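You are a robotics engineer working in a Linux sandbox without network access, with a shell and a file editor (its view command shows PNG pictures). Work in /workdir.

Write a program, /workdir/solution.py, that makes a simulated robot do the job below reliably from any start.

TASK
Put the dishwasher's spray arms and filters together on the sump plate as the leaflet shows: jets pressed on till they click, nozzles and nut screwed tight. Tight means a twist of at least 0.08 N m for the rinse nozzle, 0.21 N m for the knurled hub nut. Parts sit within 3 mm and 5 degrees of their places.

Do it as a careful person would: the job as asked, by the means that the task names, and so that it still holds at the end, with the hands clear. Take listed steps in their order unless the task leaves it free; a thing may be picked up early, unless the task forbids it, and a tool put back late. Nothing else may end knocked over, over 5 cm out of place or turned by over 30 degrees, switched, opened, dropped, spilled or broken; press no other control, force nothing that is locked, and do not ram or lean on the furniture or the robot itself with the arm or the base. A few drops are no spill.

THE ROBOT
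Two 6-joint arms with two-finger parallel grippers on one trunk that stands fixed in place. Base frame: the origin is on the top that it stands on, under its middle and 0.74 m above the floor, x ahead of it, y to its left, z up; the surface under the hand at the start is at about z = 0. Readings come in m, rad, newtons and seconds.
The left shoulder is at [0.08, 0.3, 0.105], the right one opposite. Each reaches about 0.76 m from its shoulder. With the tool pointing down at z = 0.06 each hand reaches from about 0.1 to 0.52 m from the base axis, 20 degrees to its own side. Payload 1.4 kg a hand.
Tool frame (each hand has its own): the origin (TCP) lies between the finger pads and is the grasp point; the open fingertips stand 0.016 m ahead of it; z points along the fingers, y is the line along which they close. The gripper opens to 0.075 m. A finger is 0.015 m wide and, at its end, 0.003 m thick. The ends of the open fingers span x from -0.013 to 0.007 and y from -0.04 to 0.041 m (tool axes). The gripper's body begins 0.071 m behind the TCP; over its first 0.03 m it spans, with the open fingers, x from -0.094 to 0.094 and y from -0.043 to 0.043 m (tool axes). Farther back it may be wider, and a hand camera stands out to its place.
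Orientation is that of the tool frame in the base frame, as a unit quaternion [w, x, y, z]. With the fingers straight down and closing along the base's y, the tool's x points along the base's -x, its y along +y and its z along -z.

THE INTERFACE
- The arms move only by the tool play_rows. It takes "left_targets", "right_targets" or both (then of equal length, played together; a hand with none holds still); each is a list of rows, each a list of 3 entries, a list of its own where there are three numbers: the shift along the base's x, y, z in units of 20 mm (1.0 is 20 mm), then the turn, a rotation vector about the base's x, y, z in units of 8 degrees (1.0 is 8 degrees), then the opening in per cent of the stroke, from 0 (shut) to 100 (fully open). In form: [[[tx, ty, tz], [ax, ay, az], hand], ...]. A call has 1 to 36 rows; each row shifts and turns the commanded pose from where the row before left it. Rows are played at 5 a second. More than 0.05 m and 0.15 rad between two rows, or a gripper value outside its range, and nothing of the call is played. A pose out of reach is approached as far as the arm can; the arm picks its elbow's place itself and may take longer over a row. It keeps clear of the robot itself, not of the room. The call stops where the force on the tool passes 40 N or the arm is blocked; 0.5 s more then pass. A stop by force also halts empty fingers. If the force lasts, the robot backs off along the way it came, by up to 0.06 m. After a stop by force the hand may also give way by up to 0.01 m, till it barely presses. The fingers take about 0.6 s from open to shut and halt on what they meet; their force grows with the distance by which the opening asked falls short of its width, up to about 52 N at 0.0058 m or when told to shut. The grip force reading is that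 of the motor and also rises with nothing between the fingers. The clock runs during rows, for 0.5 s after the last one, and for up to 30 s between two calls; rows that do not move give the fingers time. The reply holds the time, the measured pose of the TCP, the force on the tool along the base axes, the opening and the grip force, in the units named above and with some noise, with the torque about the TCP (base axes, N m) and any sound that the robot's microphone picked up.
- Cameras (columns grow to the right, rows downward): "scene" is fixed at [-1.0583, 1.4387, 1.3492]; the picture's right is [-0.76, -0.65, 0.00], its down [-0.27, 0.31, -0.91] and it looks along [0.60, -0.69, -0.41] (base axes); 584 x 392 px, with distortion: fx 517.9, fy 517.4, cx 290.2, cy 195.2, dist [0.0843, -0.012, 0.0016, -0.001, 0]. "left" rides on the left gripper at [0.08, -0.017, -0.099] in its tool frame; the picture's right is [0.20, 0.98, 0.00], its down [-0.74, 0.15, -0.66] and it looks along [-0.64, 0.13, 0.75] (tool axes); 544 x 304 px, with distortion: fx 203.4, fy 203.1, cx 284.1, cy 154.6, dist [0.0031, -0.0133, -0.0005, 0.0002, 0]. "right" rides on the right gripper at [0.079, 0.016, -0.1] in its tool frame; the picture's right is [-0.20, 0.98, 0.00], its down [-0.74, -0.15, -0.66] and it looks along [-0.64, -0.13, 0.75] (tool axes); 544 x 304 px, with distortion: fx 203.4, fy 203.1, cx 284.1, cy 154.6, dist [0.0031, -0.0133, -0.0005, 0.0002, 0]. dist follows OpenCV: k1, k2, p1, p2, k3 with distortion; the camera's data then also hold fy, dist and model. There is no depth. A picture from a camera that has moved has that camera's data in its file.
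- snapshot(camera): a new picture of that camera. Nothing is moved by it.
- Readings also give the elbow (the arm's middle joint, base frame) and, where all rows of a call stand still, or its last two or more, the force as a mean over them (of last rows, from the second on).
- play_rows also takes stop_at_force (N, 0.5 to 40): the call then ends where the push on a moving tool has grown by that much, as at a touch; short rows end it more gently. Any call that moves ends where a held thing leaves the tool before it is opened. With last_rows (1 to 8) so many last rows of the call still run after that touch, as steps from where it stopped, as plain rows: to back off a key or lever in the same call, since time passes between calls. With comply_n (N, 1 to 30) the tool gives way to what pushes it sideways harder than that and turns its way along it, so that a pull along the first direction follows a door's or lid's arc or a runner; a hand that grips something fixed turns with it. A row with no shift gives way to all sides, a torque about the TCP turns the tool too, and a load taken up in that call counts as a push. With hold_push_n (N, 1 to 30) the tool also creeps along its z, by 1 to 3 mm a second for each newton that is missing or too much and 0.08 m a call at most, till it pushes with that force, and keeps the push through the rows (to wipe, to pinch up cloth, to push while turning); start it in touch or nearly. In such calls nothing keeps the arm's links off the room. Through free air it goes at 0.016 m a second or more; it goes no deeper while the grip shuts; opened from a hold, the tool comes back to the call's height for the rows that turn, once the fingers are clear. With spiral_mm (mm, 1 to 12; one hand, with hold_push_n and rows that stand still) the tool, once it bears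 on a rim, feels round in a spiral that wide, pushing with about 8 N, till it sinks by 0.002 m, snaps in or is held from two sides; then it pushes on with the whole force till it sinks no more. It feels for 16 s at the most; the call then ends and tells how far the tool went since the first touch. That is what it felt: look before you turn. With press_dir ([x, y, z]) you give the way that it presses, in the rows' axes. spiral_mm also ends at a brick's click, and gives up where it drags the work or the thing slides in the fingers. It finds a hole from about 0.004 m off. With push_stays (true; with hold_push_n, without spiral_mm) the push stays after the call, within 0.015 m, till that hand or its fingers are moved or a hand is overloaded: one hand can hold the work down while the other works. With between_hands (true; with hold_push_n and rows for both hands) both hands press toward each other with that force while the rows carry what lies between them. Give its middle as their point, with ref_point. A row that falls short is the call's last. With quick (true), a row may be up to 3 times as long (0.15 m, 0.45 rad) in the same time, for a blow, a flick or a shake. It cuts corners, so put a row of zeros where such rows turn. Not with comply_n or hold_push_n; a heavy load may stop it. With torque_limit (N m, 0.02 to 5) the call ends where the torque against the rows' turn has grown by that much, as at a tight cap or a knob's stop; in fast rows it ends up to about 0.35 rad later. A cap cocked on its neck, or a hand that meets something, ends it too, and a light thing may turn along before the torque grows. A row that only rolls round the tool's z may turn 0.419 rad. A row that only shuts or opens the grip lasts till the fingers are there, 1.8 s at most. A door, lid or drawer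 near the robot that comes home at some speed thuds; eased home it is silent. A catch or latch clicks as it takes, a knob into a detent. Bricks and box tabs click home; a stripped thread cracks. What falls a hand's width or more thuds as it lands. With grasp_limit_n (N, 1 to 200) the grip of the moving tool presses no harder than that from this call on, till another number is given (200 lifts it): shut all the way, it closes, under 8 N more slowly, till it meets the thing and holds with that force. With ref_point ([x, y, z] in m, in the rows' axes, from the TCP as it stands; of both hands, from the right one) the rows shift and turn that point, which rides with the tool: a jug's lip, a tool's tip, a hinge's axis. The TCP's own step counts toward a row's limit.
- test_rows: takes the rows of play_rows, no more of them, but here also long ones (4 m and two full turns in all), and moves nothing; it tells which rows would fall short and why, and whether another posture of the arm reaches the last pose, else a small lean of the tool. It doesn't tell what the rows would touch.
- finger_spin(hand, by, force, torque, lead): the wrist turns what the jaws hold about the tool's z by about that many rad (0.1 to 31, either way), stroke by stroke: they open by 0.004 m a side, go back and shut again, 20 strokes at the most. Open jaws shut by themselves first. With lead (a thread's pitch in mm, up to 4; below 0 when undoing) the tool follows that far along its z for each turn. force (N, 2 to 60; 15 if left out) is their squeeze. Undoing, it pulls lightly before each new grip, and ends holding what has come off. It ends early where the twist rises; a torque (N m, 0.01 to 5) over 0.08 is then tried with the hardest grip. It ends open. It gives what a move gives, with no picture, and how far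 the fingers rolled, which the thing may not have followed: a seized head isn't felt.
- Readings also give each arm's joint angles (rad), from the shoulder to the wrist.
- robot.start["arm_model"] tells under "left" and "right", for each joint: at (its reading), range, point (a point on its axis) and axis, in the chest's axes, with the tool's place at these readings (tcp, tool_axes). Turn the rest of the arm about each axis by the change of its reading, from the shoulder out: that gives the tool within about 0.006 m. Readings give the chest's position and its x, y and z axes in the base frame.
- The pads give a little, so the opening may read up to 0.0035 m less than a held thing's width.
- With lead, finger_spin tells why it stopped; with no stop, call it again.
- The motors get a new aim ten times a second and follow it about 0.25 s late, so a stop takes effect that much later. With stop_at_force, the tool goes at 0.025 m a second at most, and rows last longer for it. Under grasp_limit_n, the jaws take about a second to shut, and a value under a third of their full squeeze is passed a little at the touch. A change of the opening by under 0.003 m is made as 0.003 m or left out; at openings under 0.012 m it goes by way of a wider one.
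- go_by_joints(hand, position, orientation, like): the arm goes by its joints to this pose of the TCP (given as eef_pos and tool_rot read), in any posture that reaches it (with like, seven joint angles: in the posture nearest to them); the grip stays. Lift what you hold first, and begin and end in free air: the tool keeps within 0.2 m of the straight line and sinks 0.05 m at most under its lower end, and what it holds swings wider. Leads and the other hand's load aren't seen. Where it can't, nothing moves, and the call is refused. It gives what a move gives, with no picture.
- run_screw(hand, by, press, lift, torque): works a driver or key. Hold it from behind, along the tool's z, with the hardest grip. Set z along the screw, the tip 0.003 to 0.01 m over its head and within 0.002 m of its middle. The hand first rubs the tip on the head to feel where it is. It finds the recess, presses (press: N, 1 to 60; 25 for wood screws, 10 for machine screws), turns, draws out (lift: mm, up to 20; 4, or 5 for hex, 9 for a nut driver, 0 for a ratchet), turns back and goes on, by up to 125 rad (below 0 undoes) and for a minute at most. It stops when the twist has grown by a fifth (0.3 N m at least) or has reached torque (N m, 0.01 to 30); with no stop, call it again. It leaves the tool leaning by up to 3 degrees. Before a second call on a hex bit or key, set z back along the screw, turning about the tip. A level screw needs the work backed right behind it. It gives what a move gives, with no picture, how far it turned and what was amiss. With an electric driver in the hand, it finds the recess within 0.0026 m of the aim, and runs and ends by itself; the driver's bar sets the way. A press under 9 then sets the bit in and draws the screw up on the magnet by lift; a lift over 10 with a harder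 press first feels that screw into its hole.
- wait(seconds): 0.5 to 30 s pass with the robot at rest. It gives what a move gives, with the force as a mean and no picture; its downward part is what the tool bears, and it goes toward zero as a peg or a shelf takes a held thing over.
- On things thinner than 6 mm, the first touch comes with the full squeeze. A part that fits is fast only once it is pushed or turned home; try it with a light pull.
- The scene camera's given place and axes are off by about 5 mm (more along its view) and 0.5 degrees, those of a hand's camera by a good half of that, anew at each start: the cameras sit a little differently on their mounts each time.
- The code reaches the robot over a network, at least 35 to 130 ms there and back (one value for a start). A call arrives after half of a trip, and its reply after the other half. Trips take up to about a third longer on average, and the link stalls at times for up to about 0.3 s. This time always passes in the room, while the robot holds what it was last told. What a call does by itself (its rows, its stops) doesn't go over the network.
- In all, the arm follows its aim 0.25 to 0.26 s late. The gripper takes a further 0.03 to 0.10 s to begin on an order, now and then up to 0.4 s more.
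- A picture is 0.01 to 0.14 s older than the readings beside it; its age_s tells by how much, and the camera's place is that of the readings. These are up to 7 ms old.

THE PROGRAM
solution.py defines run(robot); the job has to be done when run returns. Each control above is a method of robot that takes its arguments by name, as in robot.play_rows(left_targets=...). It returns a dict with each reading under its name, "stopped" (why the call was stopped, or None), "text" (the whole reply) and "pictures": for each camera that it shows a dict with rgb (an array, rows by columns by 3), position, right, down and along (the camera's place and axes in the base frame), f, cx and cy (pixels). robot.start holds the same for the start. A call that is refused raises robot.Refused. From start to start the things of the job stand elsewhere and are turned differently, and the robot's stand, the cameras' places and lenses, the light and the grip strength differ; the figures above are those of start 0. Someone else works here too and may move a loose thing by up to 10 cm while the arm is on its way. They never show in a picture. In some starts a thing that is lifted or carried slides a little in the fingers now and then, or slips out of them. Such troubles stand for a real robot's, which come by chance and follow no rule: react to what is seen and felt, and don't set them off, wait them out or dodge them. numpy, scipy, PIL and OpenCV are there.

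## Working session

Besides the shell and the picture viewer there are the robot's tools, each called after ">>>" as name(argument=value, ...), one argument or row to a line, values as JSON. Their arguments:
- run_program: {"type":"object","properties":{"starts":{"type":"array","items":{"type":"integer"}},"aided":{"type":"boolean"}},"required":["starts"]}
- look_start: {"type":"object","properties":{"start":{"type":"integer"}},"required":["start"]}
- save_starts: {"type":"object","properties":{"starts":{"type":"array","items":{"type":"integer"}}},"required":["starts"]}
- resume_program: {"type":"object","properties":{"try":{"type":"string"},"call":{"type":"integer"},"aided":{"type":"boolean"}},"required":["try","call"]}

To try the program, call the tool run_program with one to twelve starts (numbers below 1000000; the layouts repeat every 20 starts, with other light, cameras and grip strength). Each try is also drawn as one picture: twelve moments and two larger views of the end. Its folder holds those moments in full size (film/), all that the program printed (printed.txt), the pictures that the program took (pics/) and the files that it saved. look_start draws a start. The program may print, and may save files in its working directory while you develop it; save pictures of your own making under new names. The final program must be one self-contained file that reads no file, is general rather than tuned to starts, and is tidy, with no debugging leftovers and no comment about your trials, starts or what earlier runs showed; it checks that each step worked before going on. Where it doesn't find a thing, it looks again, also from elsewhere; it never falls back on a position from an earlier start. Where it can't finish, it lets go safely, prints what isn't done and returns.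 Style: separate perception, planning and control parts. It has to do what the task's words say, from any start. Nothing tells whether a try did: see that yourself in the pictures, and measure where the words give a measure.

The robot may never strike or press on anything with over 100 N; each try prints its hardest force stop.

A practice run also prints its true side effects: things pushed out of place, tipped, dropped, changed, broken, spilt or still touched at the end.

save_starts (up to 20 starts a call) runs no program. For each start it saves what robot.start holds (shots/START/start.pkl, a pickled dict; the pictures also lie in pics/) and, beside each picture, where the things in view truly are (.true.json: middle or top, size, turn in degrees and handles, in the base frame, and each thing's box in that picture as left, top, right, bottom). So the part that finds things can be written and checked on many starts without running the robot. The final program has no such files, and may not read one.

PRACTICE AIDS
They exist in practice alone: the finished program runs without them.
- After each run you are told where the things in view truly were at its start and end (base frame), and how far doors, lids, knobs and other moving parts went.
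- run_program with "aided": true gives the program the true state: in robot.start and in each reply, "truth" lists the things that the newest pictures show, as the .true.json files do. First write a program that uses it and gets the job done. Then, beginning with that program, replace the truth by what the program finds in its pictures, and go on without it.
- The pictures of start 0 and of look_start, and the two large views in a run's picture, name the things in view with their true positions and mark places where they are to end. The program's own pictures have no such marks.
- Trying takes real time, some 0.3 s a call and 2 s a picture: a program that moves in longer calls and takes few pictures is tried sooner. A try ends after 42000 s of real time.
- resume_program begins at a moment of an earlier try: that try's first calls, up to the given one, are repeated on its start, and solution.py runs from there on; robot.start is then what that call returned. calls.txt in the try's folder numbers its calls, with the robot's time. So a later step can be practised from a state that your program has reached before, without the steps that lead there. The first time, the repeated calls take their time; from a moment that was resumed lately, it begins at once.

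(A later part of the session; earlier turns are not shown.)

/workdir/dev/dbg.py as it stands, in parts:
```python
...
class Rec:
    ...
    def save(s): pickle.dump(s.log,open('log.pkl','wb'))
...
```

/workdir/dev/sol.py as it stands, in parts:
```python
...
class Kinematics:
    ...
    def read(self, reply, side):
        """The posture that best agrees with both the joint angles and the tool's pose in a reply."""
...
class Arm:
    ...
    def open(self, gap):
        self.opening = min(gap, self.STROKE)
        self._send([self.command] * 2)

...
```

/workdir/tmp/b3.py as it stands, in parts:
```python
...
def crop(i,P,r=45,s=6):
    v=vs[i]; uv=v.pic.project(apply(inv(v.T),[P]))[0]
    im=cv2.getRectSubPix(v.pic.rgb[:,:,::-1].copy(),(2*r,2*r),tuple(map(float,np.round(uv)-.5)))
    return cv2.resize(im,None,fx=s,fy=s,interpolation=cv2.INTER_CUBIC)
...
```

```bash
cd /workdir && ls && ls src && wc -l src/* && cat tmp/stub.py && cat build.py && ls runs 2>/dev/null | tail; ls -d */ 
```

```text
build.py
dev
pics
runs
shots
solution.py
src
start0
tmp
10_geometry.py
15_kinematics.py
20_shapes.py
30_picture.py
40_scene.py
50_finder.py
60_planner.py
70_control.py
80_station.py
85_fitting.py
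90_job.py
   106 src/10_geometry.py
    70 src/15_kinematics.py
   259 src/20_shapes.py
    98 src/30_picture.py
   333 src/40_scene.py
   248 src/50_finder.py
   355 src/60_planner.py
   188 src/70_control.py
   138 src/80_station.py
   386 src/85_fitting.py
   216 src/90_job.py
  2397 total
import sys; sys.path.insert(0,'/workdir/dev')
from wrap import harness
def run(robot): harness(robot)
import glob,sys
src=''.join(open(f).read() for f in sorted(glob.glob('/workdir/src/[0-9]*.py')))
open('/workdir/dev/sol.py','w').write(src)
if 'final' in sys.argv: open('/workdir/solution.py','w').write(src)
035_start23
035_start30
035_start37
036_start24
036_start25
036_start26
036_start27
037_start24
038_start24
039_start24
dev/
pics/
runs/
shots/
src/
start0/
tmp/
```

```bash
cd /workdir && python3 build.py final && awk 'length>120' solution.py | wc -l && python3 -c "import ast;ast.parse(open('solution.py').read())" && python3 -m pyflakes solution.py 2>&1 | head; grep -n "open(\|import \|pickle" solution.py | head -30; cp -r src tmp/src_v8; df -h /workdir | tail -1
```

```text
0
python3.13: No module named pyflakes
11:import re
12:from itertools import islice, product
14:import cv2
15:import numpy as np
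16:from scipy.optimize import linear_sum_assignment
17:from scipy.spatial import ConvexHull
18:from scipy.spatial.transform import Rotation
1640:    def open(self, gap):
1751:            arm.open(arm.STROKE)
1888:        arm.open(self.grip.opening)
1905:            arm.open(self.grip.opening)
2010:        arm.open(self.grip.width + 4)   # held any longer, the jet could be prised off again
2060:        arm.open(self.grip.width + 9)
2108:        self.arm.open(max(self.grip.width + 9, self.arm.opening))
2145:        taker.open(taker.STROKE)
2157:        idle.open(idle.STROKE)
2327:        arm.open(grip.opening)
2336:            arm.open(2 * plan.part.shape.reach + 2)
2343:            arm.open(grip.opening)
/dev/vda        252G  8.2G   73G  11% /
```

```bash
cd /workdir && cat src/90_job.py
```

```text
# ======================================================================== the job: the leaflet's steps

def leaflet(plate, wash_arm, rinse_arm):
    """The seats, in the order of the leaflet's steps.

    Jets and nozzles come in an order that leaves the hand room to lean and keeps the light rinse arm balanced.
    """
    def on_spindle(shape, z, yaw=0., **more):
        ledges = [top - z for top in (SPINDLE_TOP, SPINDLE_STEP) if top > z]
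        return Seat(shape, plate, upright(0, 0, z, yaw), ledges, **more)

    wash, rinse = on_spindle(WASH_ARM, 64, 90 * DEG), on_spindle(RINSE_ARM, 106, 35 * DEG)
    inner, outer = NOZZLE_STUDS
    return [*(Seat(CUP, plate, upright(*place, 8), [12]) for place in SEATS),
            Seat(PIPE, plate, upright(*SOCKET, 8), [18]),
            on_spindle(BUSH, 52, low=8),
            wash,
            *(Seat(JET, wash_arm, upright(side * x, 0, 17.6), [7.7], rest=1, low=1.5, carrier=wash)
              for side in (1, -1) for x in JET_STUDS[::-1]),
            on_spindle(SLEEVE, 82),
            rinse,
            *(Seat(NOZZLE, rinse_arm, upright(x, 0, 13.7), [7.7], rest=2, low=1.5, carrier=rinse)
              for x in (-inner, outer, -outer, inner)),
            on_spindle(COLLAR, 121),
            on_spindle(NUT, 129, rest=8, low=3)]


class Job:
    """Works through the leaflet, and repeats whatever fails its check."""

    TRIES = 7
    TRUE = 1 * DEG  # how nearly a spray arm should point the right way
    PLAY = 2.8      # how far loose fingers move before the part between them follows

    def __init__(self, robot):
        self.station = Station(robot)
        self.scene, self.planner = self.station.scene, self.station.planner
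        self.plate, wash_arm, rinse_arm = (Thing(self.scene, shape) for shape in (PLATE, WASH_ARM, RINSE_ARM))
        self.seats, self.plans_tried = leaflet(self.plate, wash_arm, rinse_arm), []
        self.parts = [{WASH_ARM: wash_arm, RINSE_ARM: rinse_arm}.get(seat.shape) or Thing(self.scene, seat.shape)
                      for seat in self.seats]
        self.spray_seats = self.station.spray_seats = [seat for seat in self.seats if seat.shape in SPRAY_ARMS]

    def persist(self, step, seat):
        """Tries a step until it works; before each new try, what has gone missing is found again."""
        self.plans_tried = []
        for tries_left in reversed(range(self.TRIES)):
            try:
                self.find_missing()
                return step(seat)
            except Trouble as trouble:
                if not tries_left:
                    raise
                print('Trying again, because %s.' % trouble)
                if isinstance(trouble, Moved):
                    side = 'left' if self.plate.place[1] > 0 else 'right'
                    self.station.find_base(self.station.use(side), self.plate, self.plate.place, 130)

    def find_missing(self):
        """Looks for each part that was dropped or is no longer where it was."""
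        for part in self.parts:
            if part not in self.scene.things:
                for seat in self.seats:
                    if seat.part is part:
                        seat.clear()
                self.station.seek([part], [part.place])

    def choose(self, plans, purpose):
        """The best of the plans; those like one that has failed count for less."""
        if not plans:
            raise Trouble('no hand can ' + purpose)
        self.plans_tried.append(min(plans, key=lambda plan: plan.cost + sum(map(plan.resembles, self.plans_tried))))
        return self.plans_tried[-1]

    def stand_up(self, part, seat):
        """Moves a part that cannot be taken for its seat as it lies to a free spot, and finds it there."""
        fitting = Fitting(self.station, self.choose(self.planner.pickups(part), 'pick up the ' + part.shape.name), seat)
        try:
            fitting.take()
            if upturned(part):
                fitting.hand_over()
        finally:
            fitting.leave()
        self.find_missing()

    def fill(self, seat):
        """Brings a part to the seat, unless one is on it already."""
        if seat.part:
            return
        if seat.carrier and abs(seat.carrier.misalignment) > 15 * DEG:
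            self.align(seat.carrier)
        seated = [other.part for other in self.seats]
        parts = [part for part in self.parts if part.shape is seat.shape and part not in seated]
        plans = self.planner.bringings(parts, seat)
        if not plans:
            self.stand_up(parts[len(self.plans_tried) % len(parts)], seat)
            plans = self.planner.bringings(parts, seat)
        fitting = Fitting(self.station, self.choose(plans, 'bring the %s to its seat' % seat.shape.name), seat)
        try:
            fitting.take()
            fitting.insert()
        finally:
            fitting.leave()
        fitting.confirm()

    def fasten(self, seat):
        """Presses or screws the part on, with the hand that does it best."""
        self.fill(seat)
        if seat.fastened:
            return
        plan = self.choose(self.planner.fastenings(seat), 'fasten the %s' % seat.shape.name)
        fitting = Fitting(self.station, plan, seat)
        try:
            fitting.take()
            if seat.shape is JET:
                fitting.press()
            else:
                print('The %s is tight at %.2f N m.' % (seat.shape.name, fitting.screw()))
        finally:
            fitting.let_go()
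        fitting.confirm()

    def align(self, seat):
        """Turns a spray arm until it points as the leaflet shows, with the fingers loosely around its last part."""
        ends = [other for other in self.seats if other.carrier is seat and other.fastened]
        ends = sorted(ends, key=lambda end: -abs(end.local[0, 3]))[:2]
        for _ in range(4 + int(abs(seat.misalignment) / (20 * DEG))):
            if abs(seat.misalignment) < self.TRUE or not ends:
                return
            plans = self.planner.nudges(ends, seat.part.place, np.clip(seat.misalignment, -20 * DEG, 20 * DEG))
            if not plans:
                break
            self.nudge(seat, min(plans, key=lambda plan: plan.cost))
        if abs(seat.misalignment) > 3 * DEG:
            raise Trouble('the %s does not point the right way' % seat.shape.name)

    def nudge(self, seat, plan):
        """Turns the spray arm on this seat toward where it should point, and looks at the result."""
        arm, grip = self.station.use(plan.side), GRIPS[plan.part.shape]

        def around(rise=0.):
            return shifted(grip.tools(plan.part.pose(), plan.taking, plan.lean), rise * UP)

        arm.open(grip.opening)
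        self.station.go(arm, around(30))
        if not self.station.shows_spray_arm(self.station.look(arm), arm, seat):
            raise Moved('the %s is not where it was' % seat.shape.name)
        try:
            arm.glide(around(20))
            self.station.look(arm)
            arm.glide(around(2))
            arm.settle(around(2), .8, 3)
            arm.open(2 * plan.part.shape.reach + 2)
            angle = np.clip(seat.misalignment, -20 * DEG, 20 * DEG)
            play = np.sign(angle) * self.PLAY / abs(plan.part.local[0, 3])
            arm.follow([turned(around(2), seat.part.place, turn * UP)
                        for turn in np.linspace(0, angle + play, int(abs(angle) / DEG) + 4)[1:]])
            self.station.level(seat, angle, 3.)
        finally:
            arm.open(grip.opening)
            arm.lift(25)
        self.station.look(arm, 2)

    def inspect(self):
        """Looks the work over from both sides. Notes how the spray arms point, and which parts are gone."""
        fits = {seat.part: [] for seat in self.seats}
        for side in self.station.arms:
            arm = self.station.use(side)
            for picture in islice(self.station.tour(arm, self.plate.place + 60 * UP), 2):
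                self.station.take_in(picture, arm)
                for part in (part for part in fits if part.seen > .6):
                    fits[part].append(part.fit)
        for seat in self.seats:
            if len(fits[seat.part]) > 1 and max(fits[seat.part]) < .12:
                self.scene.lose(seat.part)
                seat.clear()

    def assemble(self):
        """Fits all the parts, and goes over the work until it passes the inspection."""
        self.station.survey(self.plate, self.parts)
        for round_ in range(5):
            for seat in (seat for seat in self.seats if not seat.fastened):
                if seat.shape in (SLEEVE, COLLAR):
                    self.persist(self.align, self.spray_seats[seat.shape is COLLAR])
                self.persist(self.fill, seat)
                self.persist(self.fasten, seat)
            self.inspect()
            if all(seat.fastened for seat in self.seats):
                if all(abs(seat.misalignment) < self.TRUE * (1.2 + round_ / 2) for seat in self.spray_seats):
                    return
                for seat in self.spray_seats:
                    self.persist(self.align, seat)
        raise Trouble('the work does not stay as the leaflet shows')

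    def withdraw(self):
        """Takes both hands clear of the work."""
        for arm in self.station.arms.values():
            try:
                self.station.park(arm)
            except Trouble as trouble:
                print('A hand stays where it is, because %s.' % trouble)


def run(robot):
    """Does the job; where that proves impossible, lets go and tells what is left."""
    job = Job(robot)
    try:
        job.assemble()
        print('Everything is fitted.')
    except Trouble as trouble:
        print('Stopped, because %s.' % trouble)
        undone = [seat.shape.name for seat in job.seats if not seat.fastened]
        print('Not done: %s.' % (', '.join(undone) or 'pointing the spray arms'))
    job.withdraw()
```

>>> run_program(
  starts=[148,149,151,152,153,154],
)

```text
start 148: the program ran to its end; ended at 2131 s after 1328 calls; force stops 0; side effects: none; picture: runs/040_start148/film.png
truly, at the start (base frame, m): sump plate middle [0.333, 0.045, 0.07], turned -88.0 degrees; filter cup middle [0.45, 0.395, 0.025], turned -90.0 degrees; filter cup middle [0.445, -0.285, 0.025], turned -90.0 degrees; overflow pipe middle [0.445, -0.352, 0.051], turned -90.0 degrees; bearing bush middle [0.388, 0.418, 0.01], turned -90.0 degrees; wash arm middle [0.35, 0.278, 0.017], turned 0.0 degrees; spacer sleeve middle [0.388, 0.358, 0.016], turned -90.0 degrees; rinse arm middle [0.35, -0.215, 0.015], turned 0.0 degrees; top collar middle [0.36, -0.292, 0.008], turned -90.0 degrees; knurled hub nut middle [0.36, -0.354, 0.012], turned -90.0 degrees; wash jet middle [0.242, 0.42, 0.013], turned -90.0 degrees; wash jet middle [0.242, 0.365, 0.013], turned -90.0 degrees; wash jet middle [0.288, 0.42, 0.013], turned -90.0 degrees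; wash jet middle [0.288, 0.365, 0.013], turned -90.0 degrees; wash jet middle [0.334, 0.42, 0.013], turned -90.0 degrees; wash jet middle [0.334, 0.365, 0.013], turned -90.0 degrees
truly, at the end (base frame, m): sump plate middle [0.333, 0.045, 0.07], turned -88.0 degrees; filter cup middle [0.295, 0.117, 0.029], turned -100.0 degrees; filter cup middle [0.299, -0.028, 0.029], turned -93.0 degrees; overflow pipe middle [0.393, -0.085, 0.055], turned -50.0 degrees; bearing bush middle [0.333, 0.046, 0.058], turned -156.0 degrees; wash arm middle [0.333, 0.045, 0.077], turned -89.0 degrees; spacer sleeve middle [0.332, 0.045, 0.094], turned -146.0 degrees; rinse arm middle [0.333, 0.046, 0.117], turned 36.0 degrees; top collar middle [0.333, 0.045, 0.125], turned -43.0 degrees; knurled hub nut middle [0.333, 0.045, 0.137], turned -17.0 degrees; wash jet middle [0.331, 0.156, 0.09], turned -152.0 degrees; wash jet middle [0.332, 0.09, 0.09], turned -171.0 degrees; wash jet middle [0.335, -0.066, 0.09], turned 176.0 degrees; wash jet middle [0.331, 0.123, 0.09], turned -156.0 degrees; wash jet middle [0.334, 0.0, 0.09], turned -159.0 degrees; wash jet middle [0.334, -0.033, 0.09], turned -161.0 degrees
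The rinse nozzle is tight at 0.19 N m.
The rinse nozzle is tight at 0.22 N m.
The rinse nozzle is tight at 0.19 N m.
The rinse nozzle is tight at 0.19 N m.
The knurled hub nut is tight at 0.39 N m.
Everything is fitted.

start 149: the program ran to its end; ended at 2112 s after 1350 calls; force stops 0; side effects: none; picture: runs/040_start149/film.png
truly, at the start (base frame, m): sump plate middle [0.339, -0.012, 0.07], turned -94.0 degrees; filter cup middle [0.45, 0.345, 0.025], turned -90.0 degrees; filter cup middle [0.445, -0.335, 0.025], turned -90.0 degrees; overflow pipe middle [0.445, -0.402, 0.051], turned -90.0 degrees; bearing bush middle [0.388, 0.368, 0.01], turned -90.0 degrees; wash arm middle [0.35, 0.228, 0.017], turned 0.0 degrees; spacer sleeve middle [0.388, 0.28, 0.016], turned 111.0 degrees; rinse arm middle [0.35, -0.265, 0.015], turned 0.0 degrees; top collar middle [0.391, -0.353, 0.008], turned 21.0 degrees; knurled hub nut middle [0.36, -0.404, 0.012], turned -90.0 degrees; wash jet middle [0.242, 0.37, 0.013], turned -90.0 degrees; wash jet middle [0.242, 0.315, 0.013], turned -90.0 degrees; wash jet middle [0.288, 0.37, 0.013], turned -90.0 degrees; wash jet middle [0.288, 0.315, 0.013], turned -90.0 degrees; wash jet middle [0.334, 0.37, 0.013], turned -90.0 degrees; wash jet middle [0.307, 0.285, 0.013], turned 1.0 degrees
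truly, at the end (base frame, m): sump plate middle [0.339, -0.012, 0.07], turned -94.0 degrees; filter cup middle [0.308, 0.062, 0.029], turned -104.0 degrees; filter cup middle [0.298, -0.082, 0.029], turned -93.0 degrees; overflow pipe middle [0.387, -0.148, 0.055], turned -56.0 degrees; wash arm middle [0.339, -0.012, 0.077], turned -94.0 degrees; spacer sleeve middle [0.339, -0.012, 0.094], turned 53.0 degrees; rinse arm middle [0.339, -0.012, 0.117], turned 32.0 degrees; top collar middle [0.339, -0.013, 0.125], turned 77.0 degrees; knurled hub nut middle [0.339, -0.012, 0.137], turned -17.0 degrees; wash jet middle [0.343, 0.033, 0.09], turned -175.0 degrees; wash jet middle [0.348, 0.099, 0.09], turned -157.0 degrees; wash jet middle [0.345, 0.066, 0.09], turned -153.0 degrees; wash jet middle [0.331, -0.123, 0.09], turned -162.0 degrees; wash jet middle [0.336, -0.057, 0.09], turned -168.0 degrees; wash jet middle [0.333, -0.09, 0.09], turned -42.0 degrees; rinse nozzle middle [0.389, 0.018, 0.128], turned 32.0 degrees
The rinse nozzle is tight at 0.20 N m.
The rinse nozzle is tight at 0.28 N m.
The rinse nozzle is tight at 0.24 N m.
The rinse nozzle is tight at 0.19 N m.
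The knurled hub nut is tight at 0.36 N m.
Everything is fitted.

start 151: the program ran to its end; ended at 3914 s after 2058 calls; force stops 0; side effects: none; picture: runs/040_start151/film.png
truly, at the start (base frame, m): sump plate middle [0.333, -0.026, 0.07], turned -89.0 degrees; filter cup middle [0.457, 0.344, 0.025], turned -92.0 degrees; filter cup middle [0.431, -0.336, 0.025], turned -92.0 degrees; overflow pipe middle [0.429, -0.403, 0.051], turned -92.0 degrees; bearing bush middle [0.396, 0.369, 0.01], turned -92.0 degrees; wash arm middle [0.354, 0.23, 0.017], turned -2.0 degrees; spacer sleeve middle [0.369, 0.287, 0.016], turned 24.0 degrees; rinse arm middle [0.338, -0.263, 0.015], turned -2.0 degrees; top collar middle [0.346, -0.34, 0.008], turned -92.0 degrees; knurled hub nut middle [0.344, -0.402, 0.012], turned -92.0 degrees; wash jet middle [0.25, 0.375, 0.013], turned -92.0 degrees; wash jet middle [0.248, 0.32, 0.013], turned -92.0 degrees; wash jet middle [0.296, 0.374, 0.013], turned -92.0 degrees; wash jet middle [0.294, 0.319, 0.013], turned -92.0 degrees; wash jet middle [0.342, 0.372, 0.013], turned -92.0 degrees; wash jet middle [0.319, 0.288, 0.013], turned -168.0 degrees
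truly, at the end (base frame, m): sump plate middle [0.333, -0.026, 0.07], turned -89.0 degrees; filter cup middle [0.295, 0.046, 0.029], turned -102.0 degrees; filter cup middle [0.298, -0.099, 0.029], turned -89.0 degrees; overflow pipe middle [0.393, -0.157, 0.055], turned -66.0 degrees; wash arm middle [0.332, -0.025, 0.077], turned 91.0 degrees; spacer sleeve middle [0.332, -0.025, 0.094], turned -24.0 degrees; rinse arm middle [0.333, -0.025, 0.117], turned 37.0 degrees; top collar middle [0.333, -0.026, 0.125], turned -29.0 degrees; knurled hub nut middle [0.333, -0.026, 0.137], turned -25.0 degrees; wash jet middle [0.33, 0.086, 0.09], turned -161.0 degrees; wash jet middle [0.331, 0.053, 0.09], turned -169.0 degrees; wash jet middle [0.332, 0.02, 0.09], turned -178.0 degrees; wash jet middle [0.335, -0.136, 0.09], turned -162.0 degrees; wash jet middle [0.334, -0.103, 0.09], turned -141.0 degrees; wash jet middle [0.333, -0.07, 0.09], turned 96.0 degrees; rinse nozzle middle [0.379, 0.009, 0.128], turned 31.0 degrees
Trying again, because the left arm stopped in row 5 (left hand): the held thing left the tool; the commanded pose is now the measured one.
Trying again, because the fingers did not get hold of the wash arm.
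Trying again, because the fingers met something beside the wash arm.
Trying again, because the wash arm is not where it was.
Trying again, because the fingers met something beside the wash arm.
Trying again, because not to be found: wash arm.
Trying again, because the wash jet is not where it was.
Trying again, because there is no free way for the left hand.
The rinse nozzle is tight at 0.24 N m.
The rinse nozzle is tight at 0.30 N m.
The rinse nozzle is tight at 0.20 N m.
The rinse nozzle is tight at 0.20 N m.
The knurled hub nut is tight at 0.53 N m.
Everything is fitted.

start 152: the program ran to its end; ended at 2125 s after 1316 calls; force stops 0; side effects: none; picture: runs/040_start152/film.png
truly, at the start (base frame, m): sump plate middle [0.32, 0.03, 0.07], turned -90.0 degrees; filter cup middle [0.46, 0.395, 0.025], turned -91.0 degrees; filter cup middle [0.443, -0.285, 0.025], turned -91.0 degrees; overflow pipe middle [0.441, -0.352, 0.051], turned -91.0 degrees; bearing bush middle [0.399, 0.419, 0.01], turned -91.0 degrees; wash arm middle [0.358, 0.28, 0.017], turned -1.0 degrees; spacer sleeve middle [0.397, 0.359, 0.016], turned -91.0 degrees; rinse arm middle [0.349, -0.213, 0.015], turned -1.0 degrees; top collar middle [0.357, -0.29, 0.008], turned -91.0 degrees; knurled hub nut middle [0.356, -0.352, 0.012], turned -91.0 degrees; wash jet middle [0.252, 0.369, 0.013], turned -91.0 degrees; wash jet middle [0.299, 0.423, 0.013], turned -91.0 degrees; wash jet middle [0.298, 0.368, 0.013], turned -91.0 degrees; wash jet middle [0.345, 0.422, 0.013], turned -91.0 degrees; wash jet middle [0.385, 0.322, 0.013], turned 170.0 degrees; rinse nozzle middle [0.242, -0.288, 0.013], turned -91.0 degrees
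truly, at the end (base frame, m): sump plate middle [0.32, 0.03, 0.07], turned -90.0 degrees; filter cup middle [0.284, -0.041, 0.029], turned -159.0 degrees; filter cup middle [0.284, 0.102, 0.029], turned -30.0 degrees; overflow pipe middle [0.377, -0.102, 0.055], turned -51.0 degrees; bearing bush middle [0.32, 0.03, 0.058], turned -153.0 degrees; wash arm middle [0.32, 0.03, 0.077], turned -91.0 degrees; spacer sleeve middle [0.32, 0.03, 0.094], turned -129.0 degrees; rinse arm middle [0.32, 0.03, 0.117], turned 34.0 degrees; top collar middle [0.321, 0.03, 0.125], turned -30.0 degrees; knurled hub nut middle [0.32, 0.03, 0.137], turned 1.0 degrees; wash jet middle [0.322, 0.108, 0.09], turned -170.0 degrees; wash jet middle [0.322, 0.141, 0.09], turned -170.0 degrees; wash jet middle [0.318, -0.081, 0.09], turned -172.0 degrees; wash jet middle [0.321, 0.075, 0.09], turned -136.0 degrees; wash jet middle [0.319, -0.048, 0.09], turned -147.0 degrees; wash jet middle [0.319, -0.015, 0.09], turned 132.0 degrees
Trying again, because the filter cup is not where it was.
The rinse nozzle is tight at 0.19 N m.
The rinse nozzle is tight at 0.21 N m.
The rinse nozzle is tight at 0.23 N m.
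The rinse nozzle is tight at 0.21 N m.
The knurled hub nut is tight at 0.38 N m.
Everything is fitted.

start 153: the program ran to its end; ended at 2029 s after 1257 calls; force stops 0; side effects: none; picture: runs/040_start153/film.png
truly, at the start (base frame, m): sump plate middle [0.331, -0.035, 0.07], turned -90.0 degrees; filter cup middle [0.45, 0.345, 0.025], turned -90.0 degrees; filter cup middle [0.445, -0.335, 0.025], turned -90.0 degrees; overflow pipe middle [0.445, -0.402, 0.051], turned -90.0 degrees; bearing bush middle [0.388, 0.368, 0.01], turned -90.0 degrees; wash arm middle [0.35, 0.228, 0.017], turned 0.0 degrees; spacer sleeve middle [0.388, 0.308, 0.016], turned -90.0 degrees; rinse arm middle [0.35, -0.265, 0.015], turned 0.0 degrees; top collar middle [0.352, -0.352, 0.008], turned 150.0 degrees; knurled hub nut middle [0.36, -0.404, 0.012], turned -90.0 degrees; wash jet middle [0.288, 0.37, 0.013], turned -90.0 degrees; wash jet middle [0.288, 0.315, 0.013], turned -90.0 degrees; wash jet middle [0.334, 0.37, 0.013], turned -90.0 degrees; wash jet middle [0.334, 0.315, 0.013], turned -90.0 degrees; rinse nozzle middle [0.3, -0.342, 0.013], turned -90.0 degrees; rinse nozzle middle [0.3, -0.402, 0.013], turned -90.0 degrees
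truly, at the end (base frame, m): sump plate middle [0.331, -0.035, 0.07], turned -90.0 degrees; filter cup middle [0.295, 0.037, 0.029], turned -101.0 degrees; filter cup middle [0.295, -0.108, 0.029], turned -89.0 degrees; overflow pipe middle [0.389, -0.167, 0.055], turned -51.0 degrees; wash arm middle [0.331, -0.036, 0.077], turned -90.0 degrees; spacer sleeve middle [0.331, -0.036, 0.094], turned -144.0 degrees; rinse arm middle [0.332, -0.036, 0.117], turned 37.0 degrees; top collar middle [0.332, -0.035, 0.125], turned -150.0 degrees; knurled hub nut middle [0.331, -0.035, 0.137], turned -19.0 degrees; wash jet middle [0.331, 0.075, 0.09], turned -170.0 degrees; wash jet middle [0.331, 0.009, 0.09], turned -152.0 degrees; wash jet middle [0.331, -0.147, 0.09], turned -167.0 degrees; wash jet middle [0.331, 0.042, 0.09], turned -138.0 degrees; rinse nozzle middle [0.378, -0.001, 0.128], turned 31.0 degrees; rinse nozzle middle [0.417, 0.028, 0.128], turned 34.0 degrees; rinse nozzle middle [0.247, -0.099, 0.128], turned -18.0 degrees
The rinse nozzle is tight at 0.22 N m.
The rinse nozzle is tight at 0.23 N m.
The rinse nozzle is tight at 0.25 N m.
The rinse nozzle is tight at 0.21 N m.
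The knurled hub nut is tight at 0.41 N m.
Everything is fitted.

start 154: the program ran to its end; ended at 2033 s after 1276 calls; force stops 0; side effects: none; picture: runs/040_start154/film.png
truly, at the start (base frame, m): sump plate middle [0.32, -0.02, 0.07], turned -90.0 degrees; filter cup middle [0.45, 0.345, 0.025], turned -90.0 degrees; filter cup middle [0.445, -0.335, 0.025], turned -90.0 degrees; overflow pipe middle [0.445, -0.402, 0.051], turned -90.0 degrees; bearing bush middle [0.388, 0.368, 0.01], turned -90.0 degrees; wash arm middle [0.35, 0.228, 0.017], turned 0.0 degrees; spacer sleeve middle [0.388, 0.308, 0.016], turned -90.0 degrees; rinse arm middle [0.35, -0.265, 0.015], turned 0.0 degrees; top collar middle [0.38, -0.349, 0.008], turned -45.0 degrees; knurled hub nut middle [0.36, -0.404, 0.012], turned -90.0 degrees; wash jet middle [0.242, 0.37, 0.013], turned -90.0 degrees; wash jet middle [0.242, 0.315, 0.013], turned -90.0 degrees; wash jet middle [0.288, 0.37, 0.013], turned -90.0 degrees; wash jet middle [0.288, 0.315, 0.013], turned -90.0 degrees; wash jet middle [0.334, 0.37, 0.013], turned -90.0 degrees; wash jet middle [0.334, 0.315, 0.013], turned -90.0 degrees
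truly, at the end (base frame, m): sump plate middle [0.32, -0.02, 0.07], turned -90.0 degrees; filter cup middle [0.284, 0.053, 0.029], turned -102.0 degrees; filter cup middle [0.284, -0.093, 0.029], turned -88.0 degrees; overflow pipe middle [0.376, -0.152, 0.055], turned -51.0 degrees; wash arm middle [0.32, -0.02, 0.077], turned -90.0 degrees; spacer sleeve middle [0.32, -0.02, 0.094], turned -134.0 degrees; rinse arm middle [0.321, -0.02, 0.117], turned 36.0 degrees; top collar middle [0.321, -0.02, 0.125], turned -1.0 degrees; knurled hub nut middle [0.32, -0.02, 0.137], turned -11.0 degrees; wash jet middle [0.321, 0.091, 0.09], turned -158.0 degrees; wash jet middle [0.321, 0.058, 0.09], turned -172.0 degrees; wash jet middle [0.32, -0.131, 0.09], turned -175.0 degrees; wash jet middle [0.321, 0.025, 0.09], turned -124.0 degrees; wash jet middle [0.32, -0.098, 0.09], turned -134.0 degrees; rinse nozzle middle [0.234, -0.082, 0.128], turned 40.0 degrees; rinse nozzle middle [0.407, 0.042, 0.128], turned -27.0 degrees
The rinse nozzle is tight at 0.20 N m.
The rinse nozzle is tight at 0.24 N m.
The rinse nozzle is tight at 0.20 N m.
The rinse nozzle is tight at 0.21 N m.
The knurled hub nut is tight at 0.39 N m.
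Everything is fitted.
```

View /workdir/runs/040_start151/film.png

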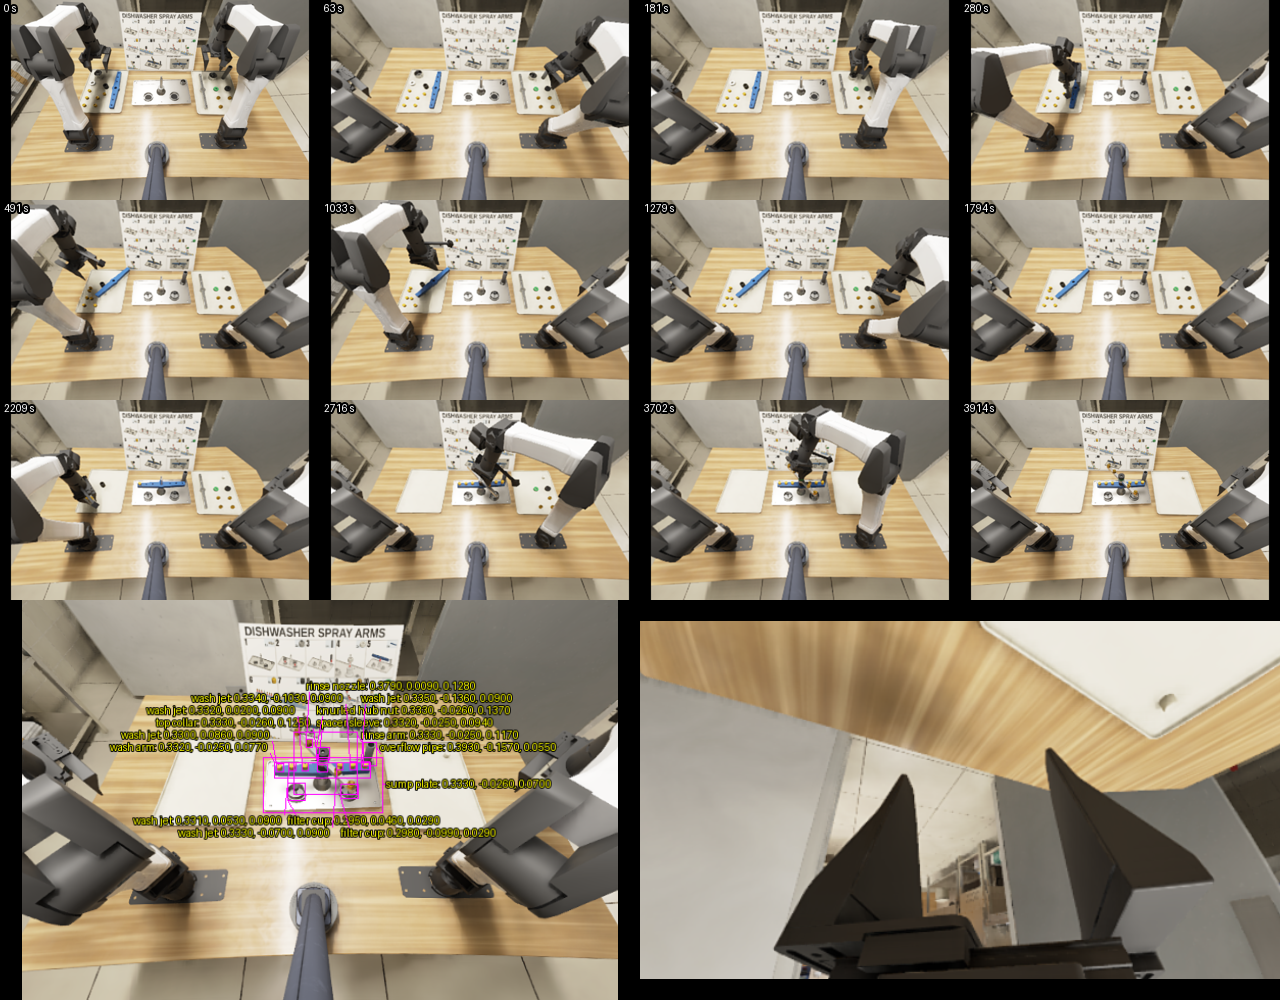

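```bash
cd /workdir; ls runs/040_start151 runs/040_start151/film; ls runs/040_start151/pics | wc -l; head -5 runs/040_start151/calls.txt | cut -c1-300; cat runs/040_start151/printed.txt
```

```text
runs/040_start151:
calls.txt
film
film.png
pics
printed.txt
solution.py

runs/040_start151/film:
00_0s.png
01_63s.png
02_181s.png
03_280s.png
04_491s.png
05_1033s.png
06_1279s.png
07_1794s.png
08_2209s.png
09_2716s.png
10_3702s.png
11_3914s.png
1148
1 3.8 s play_rows
2 4.7 s play_rows
3 8.2 s play_rows
4 8.3 s snapshot
5 17.0 s play_rows
Trying again, because the left arm stopped in row 5 (left hand): the held thing left the tool; the commanded pose is now the measured one.
Trying again, because the fingers did not get hold of the wash arm.
Trying again, because the fingers met something beside the wash arm.
Trying again, because the wash arm is not where it was.
Trying again, because the fingers met something beside the wash arm.
Trying again, because not to be found: wash arm.
Trying again, because the wash jet is not where it was.
Trying again, because there is no free way for the left hand.
The rinse nozzle is tight at 0.24 N m.
The rinse nozzle is tight at 0.30 N m.
The rinse nozzle is tight at 0.20 N m.
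The rinse nozzle is tight at 0.20 N m.
The knurled hub nut is tight at 0.53 N m.
Everything is fitted.
```

```bash
cd /workdir && python3 -c "
from PIL import Image
import glob
fs=sorted(glob.glob('runs/040_start151/film/*.png'))
ims=[Image.open(f) for f in fs]
print(ims[0].size)
W,H=ims[0].size
box=(int(W*.2),int(H*.25),int(W*.55),int(H*.65))
sel=[0,4,5,6,7,8]
out=Image.new('RGB',(3*520,2*400))
for k,i in enumerate(sel):
    out.paste(ims[i].crop(box).resize((520,400),Image.LANCZOS),((k%3)*520,(k//3)*400))
out.save('tmp/g.png')
"; ls runs/040_start151/pics | head -20; awk '$2>270 && $2<2100' runs/040_start151/calls.txt | awk '{print $1,$2,$4}' | awk 'BEGIN{p=0}{ if ($2-p>14) print "gap",$0, $2-p; p=$2}' | head -60
```

```text
(640, 400)
000_left.json
000_left.png
000_right.json
000_right.png
000_scene.json
000_scene.png
005_left.json
005_left.png
008_left.json
008_left.png
011_left.json
011_left.png
014_left.json
014_left.png
017_left.json
017_left.png
022_right.json
022_right.png
025_right.json
025_right.png
gap 148 270.4 play_rows 270.4
gap 178 329.4 play_rows 20.5
gap 198 384.6 play_rows 25.5
gap 217 437.1 play_rows 25
gap 224 463.4 play_rows 15.6
gap 231 490.9 play_rows 17.9
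gap 245 531.0 play_rows 14.6
gap 330 710.7 play_rows 30
gap 345 762.2 play_rows 29.2
gap 352 790.1 play_rows 16.6
gap 359 815.9 play_rows 16.3
gap 458 1032.7 play_rows 29.2
gap 478 1092.5 play_rows 29.2
gap 485 1120.4 play_rows 17
gap 492 1145.4 play_rows 15.7
gap 589 1353.8 play_rows 29.3
gap 624 1439.4 play_rows 27.6
gap 631 1466.5 play_rows 16.2
gap 638 1490.1 play_rows 14.3
gap 737 1703.2 play_rows 28.6
gap 744 1731.2 play_rows 17.1
gap 751 1756.8 play_rows 16
gap 850 1973.0 play_rows 29.8
gap 901 2077.4 play_rows 28.9
```

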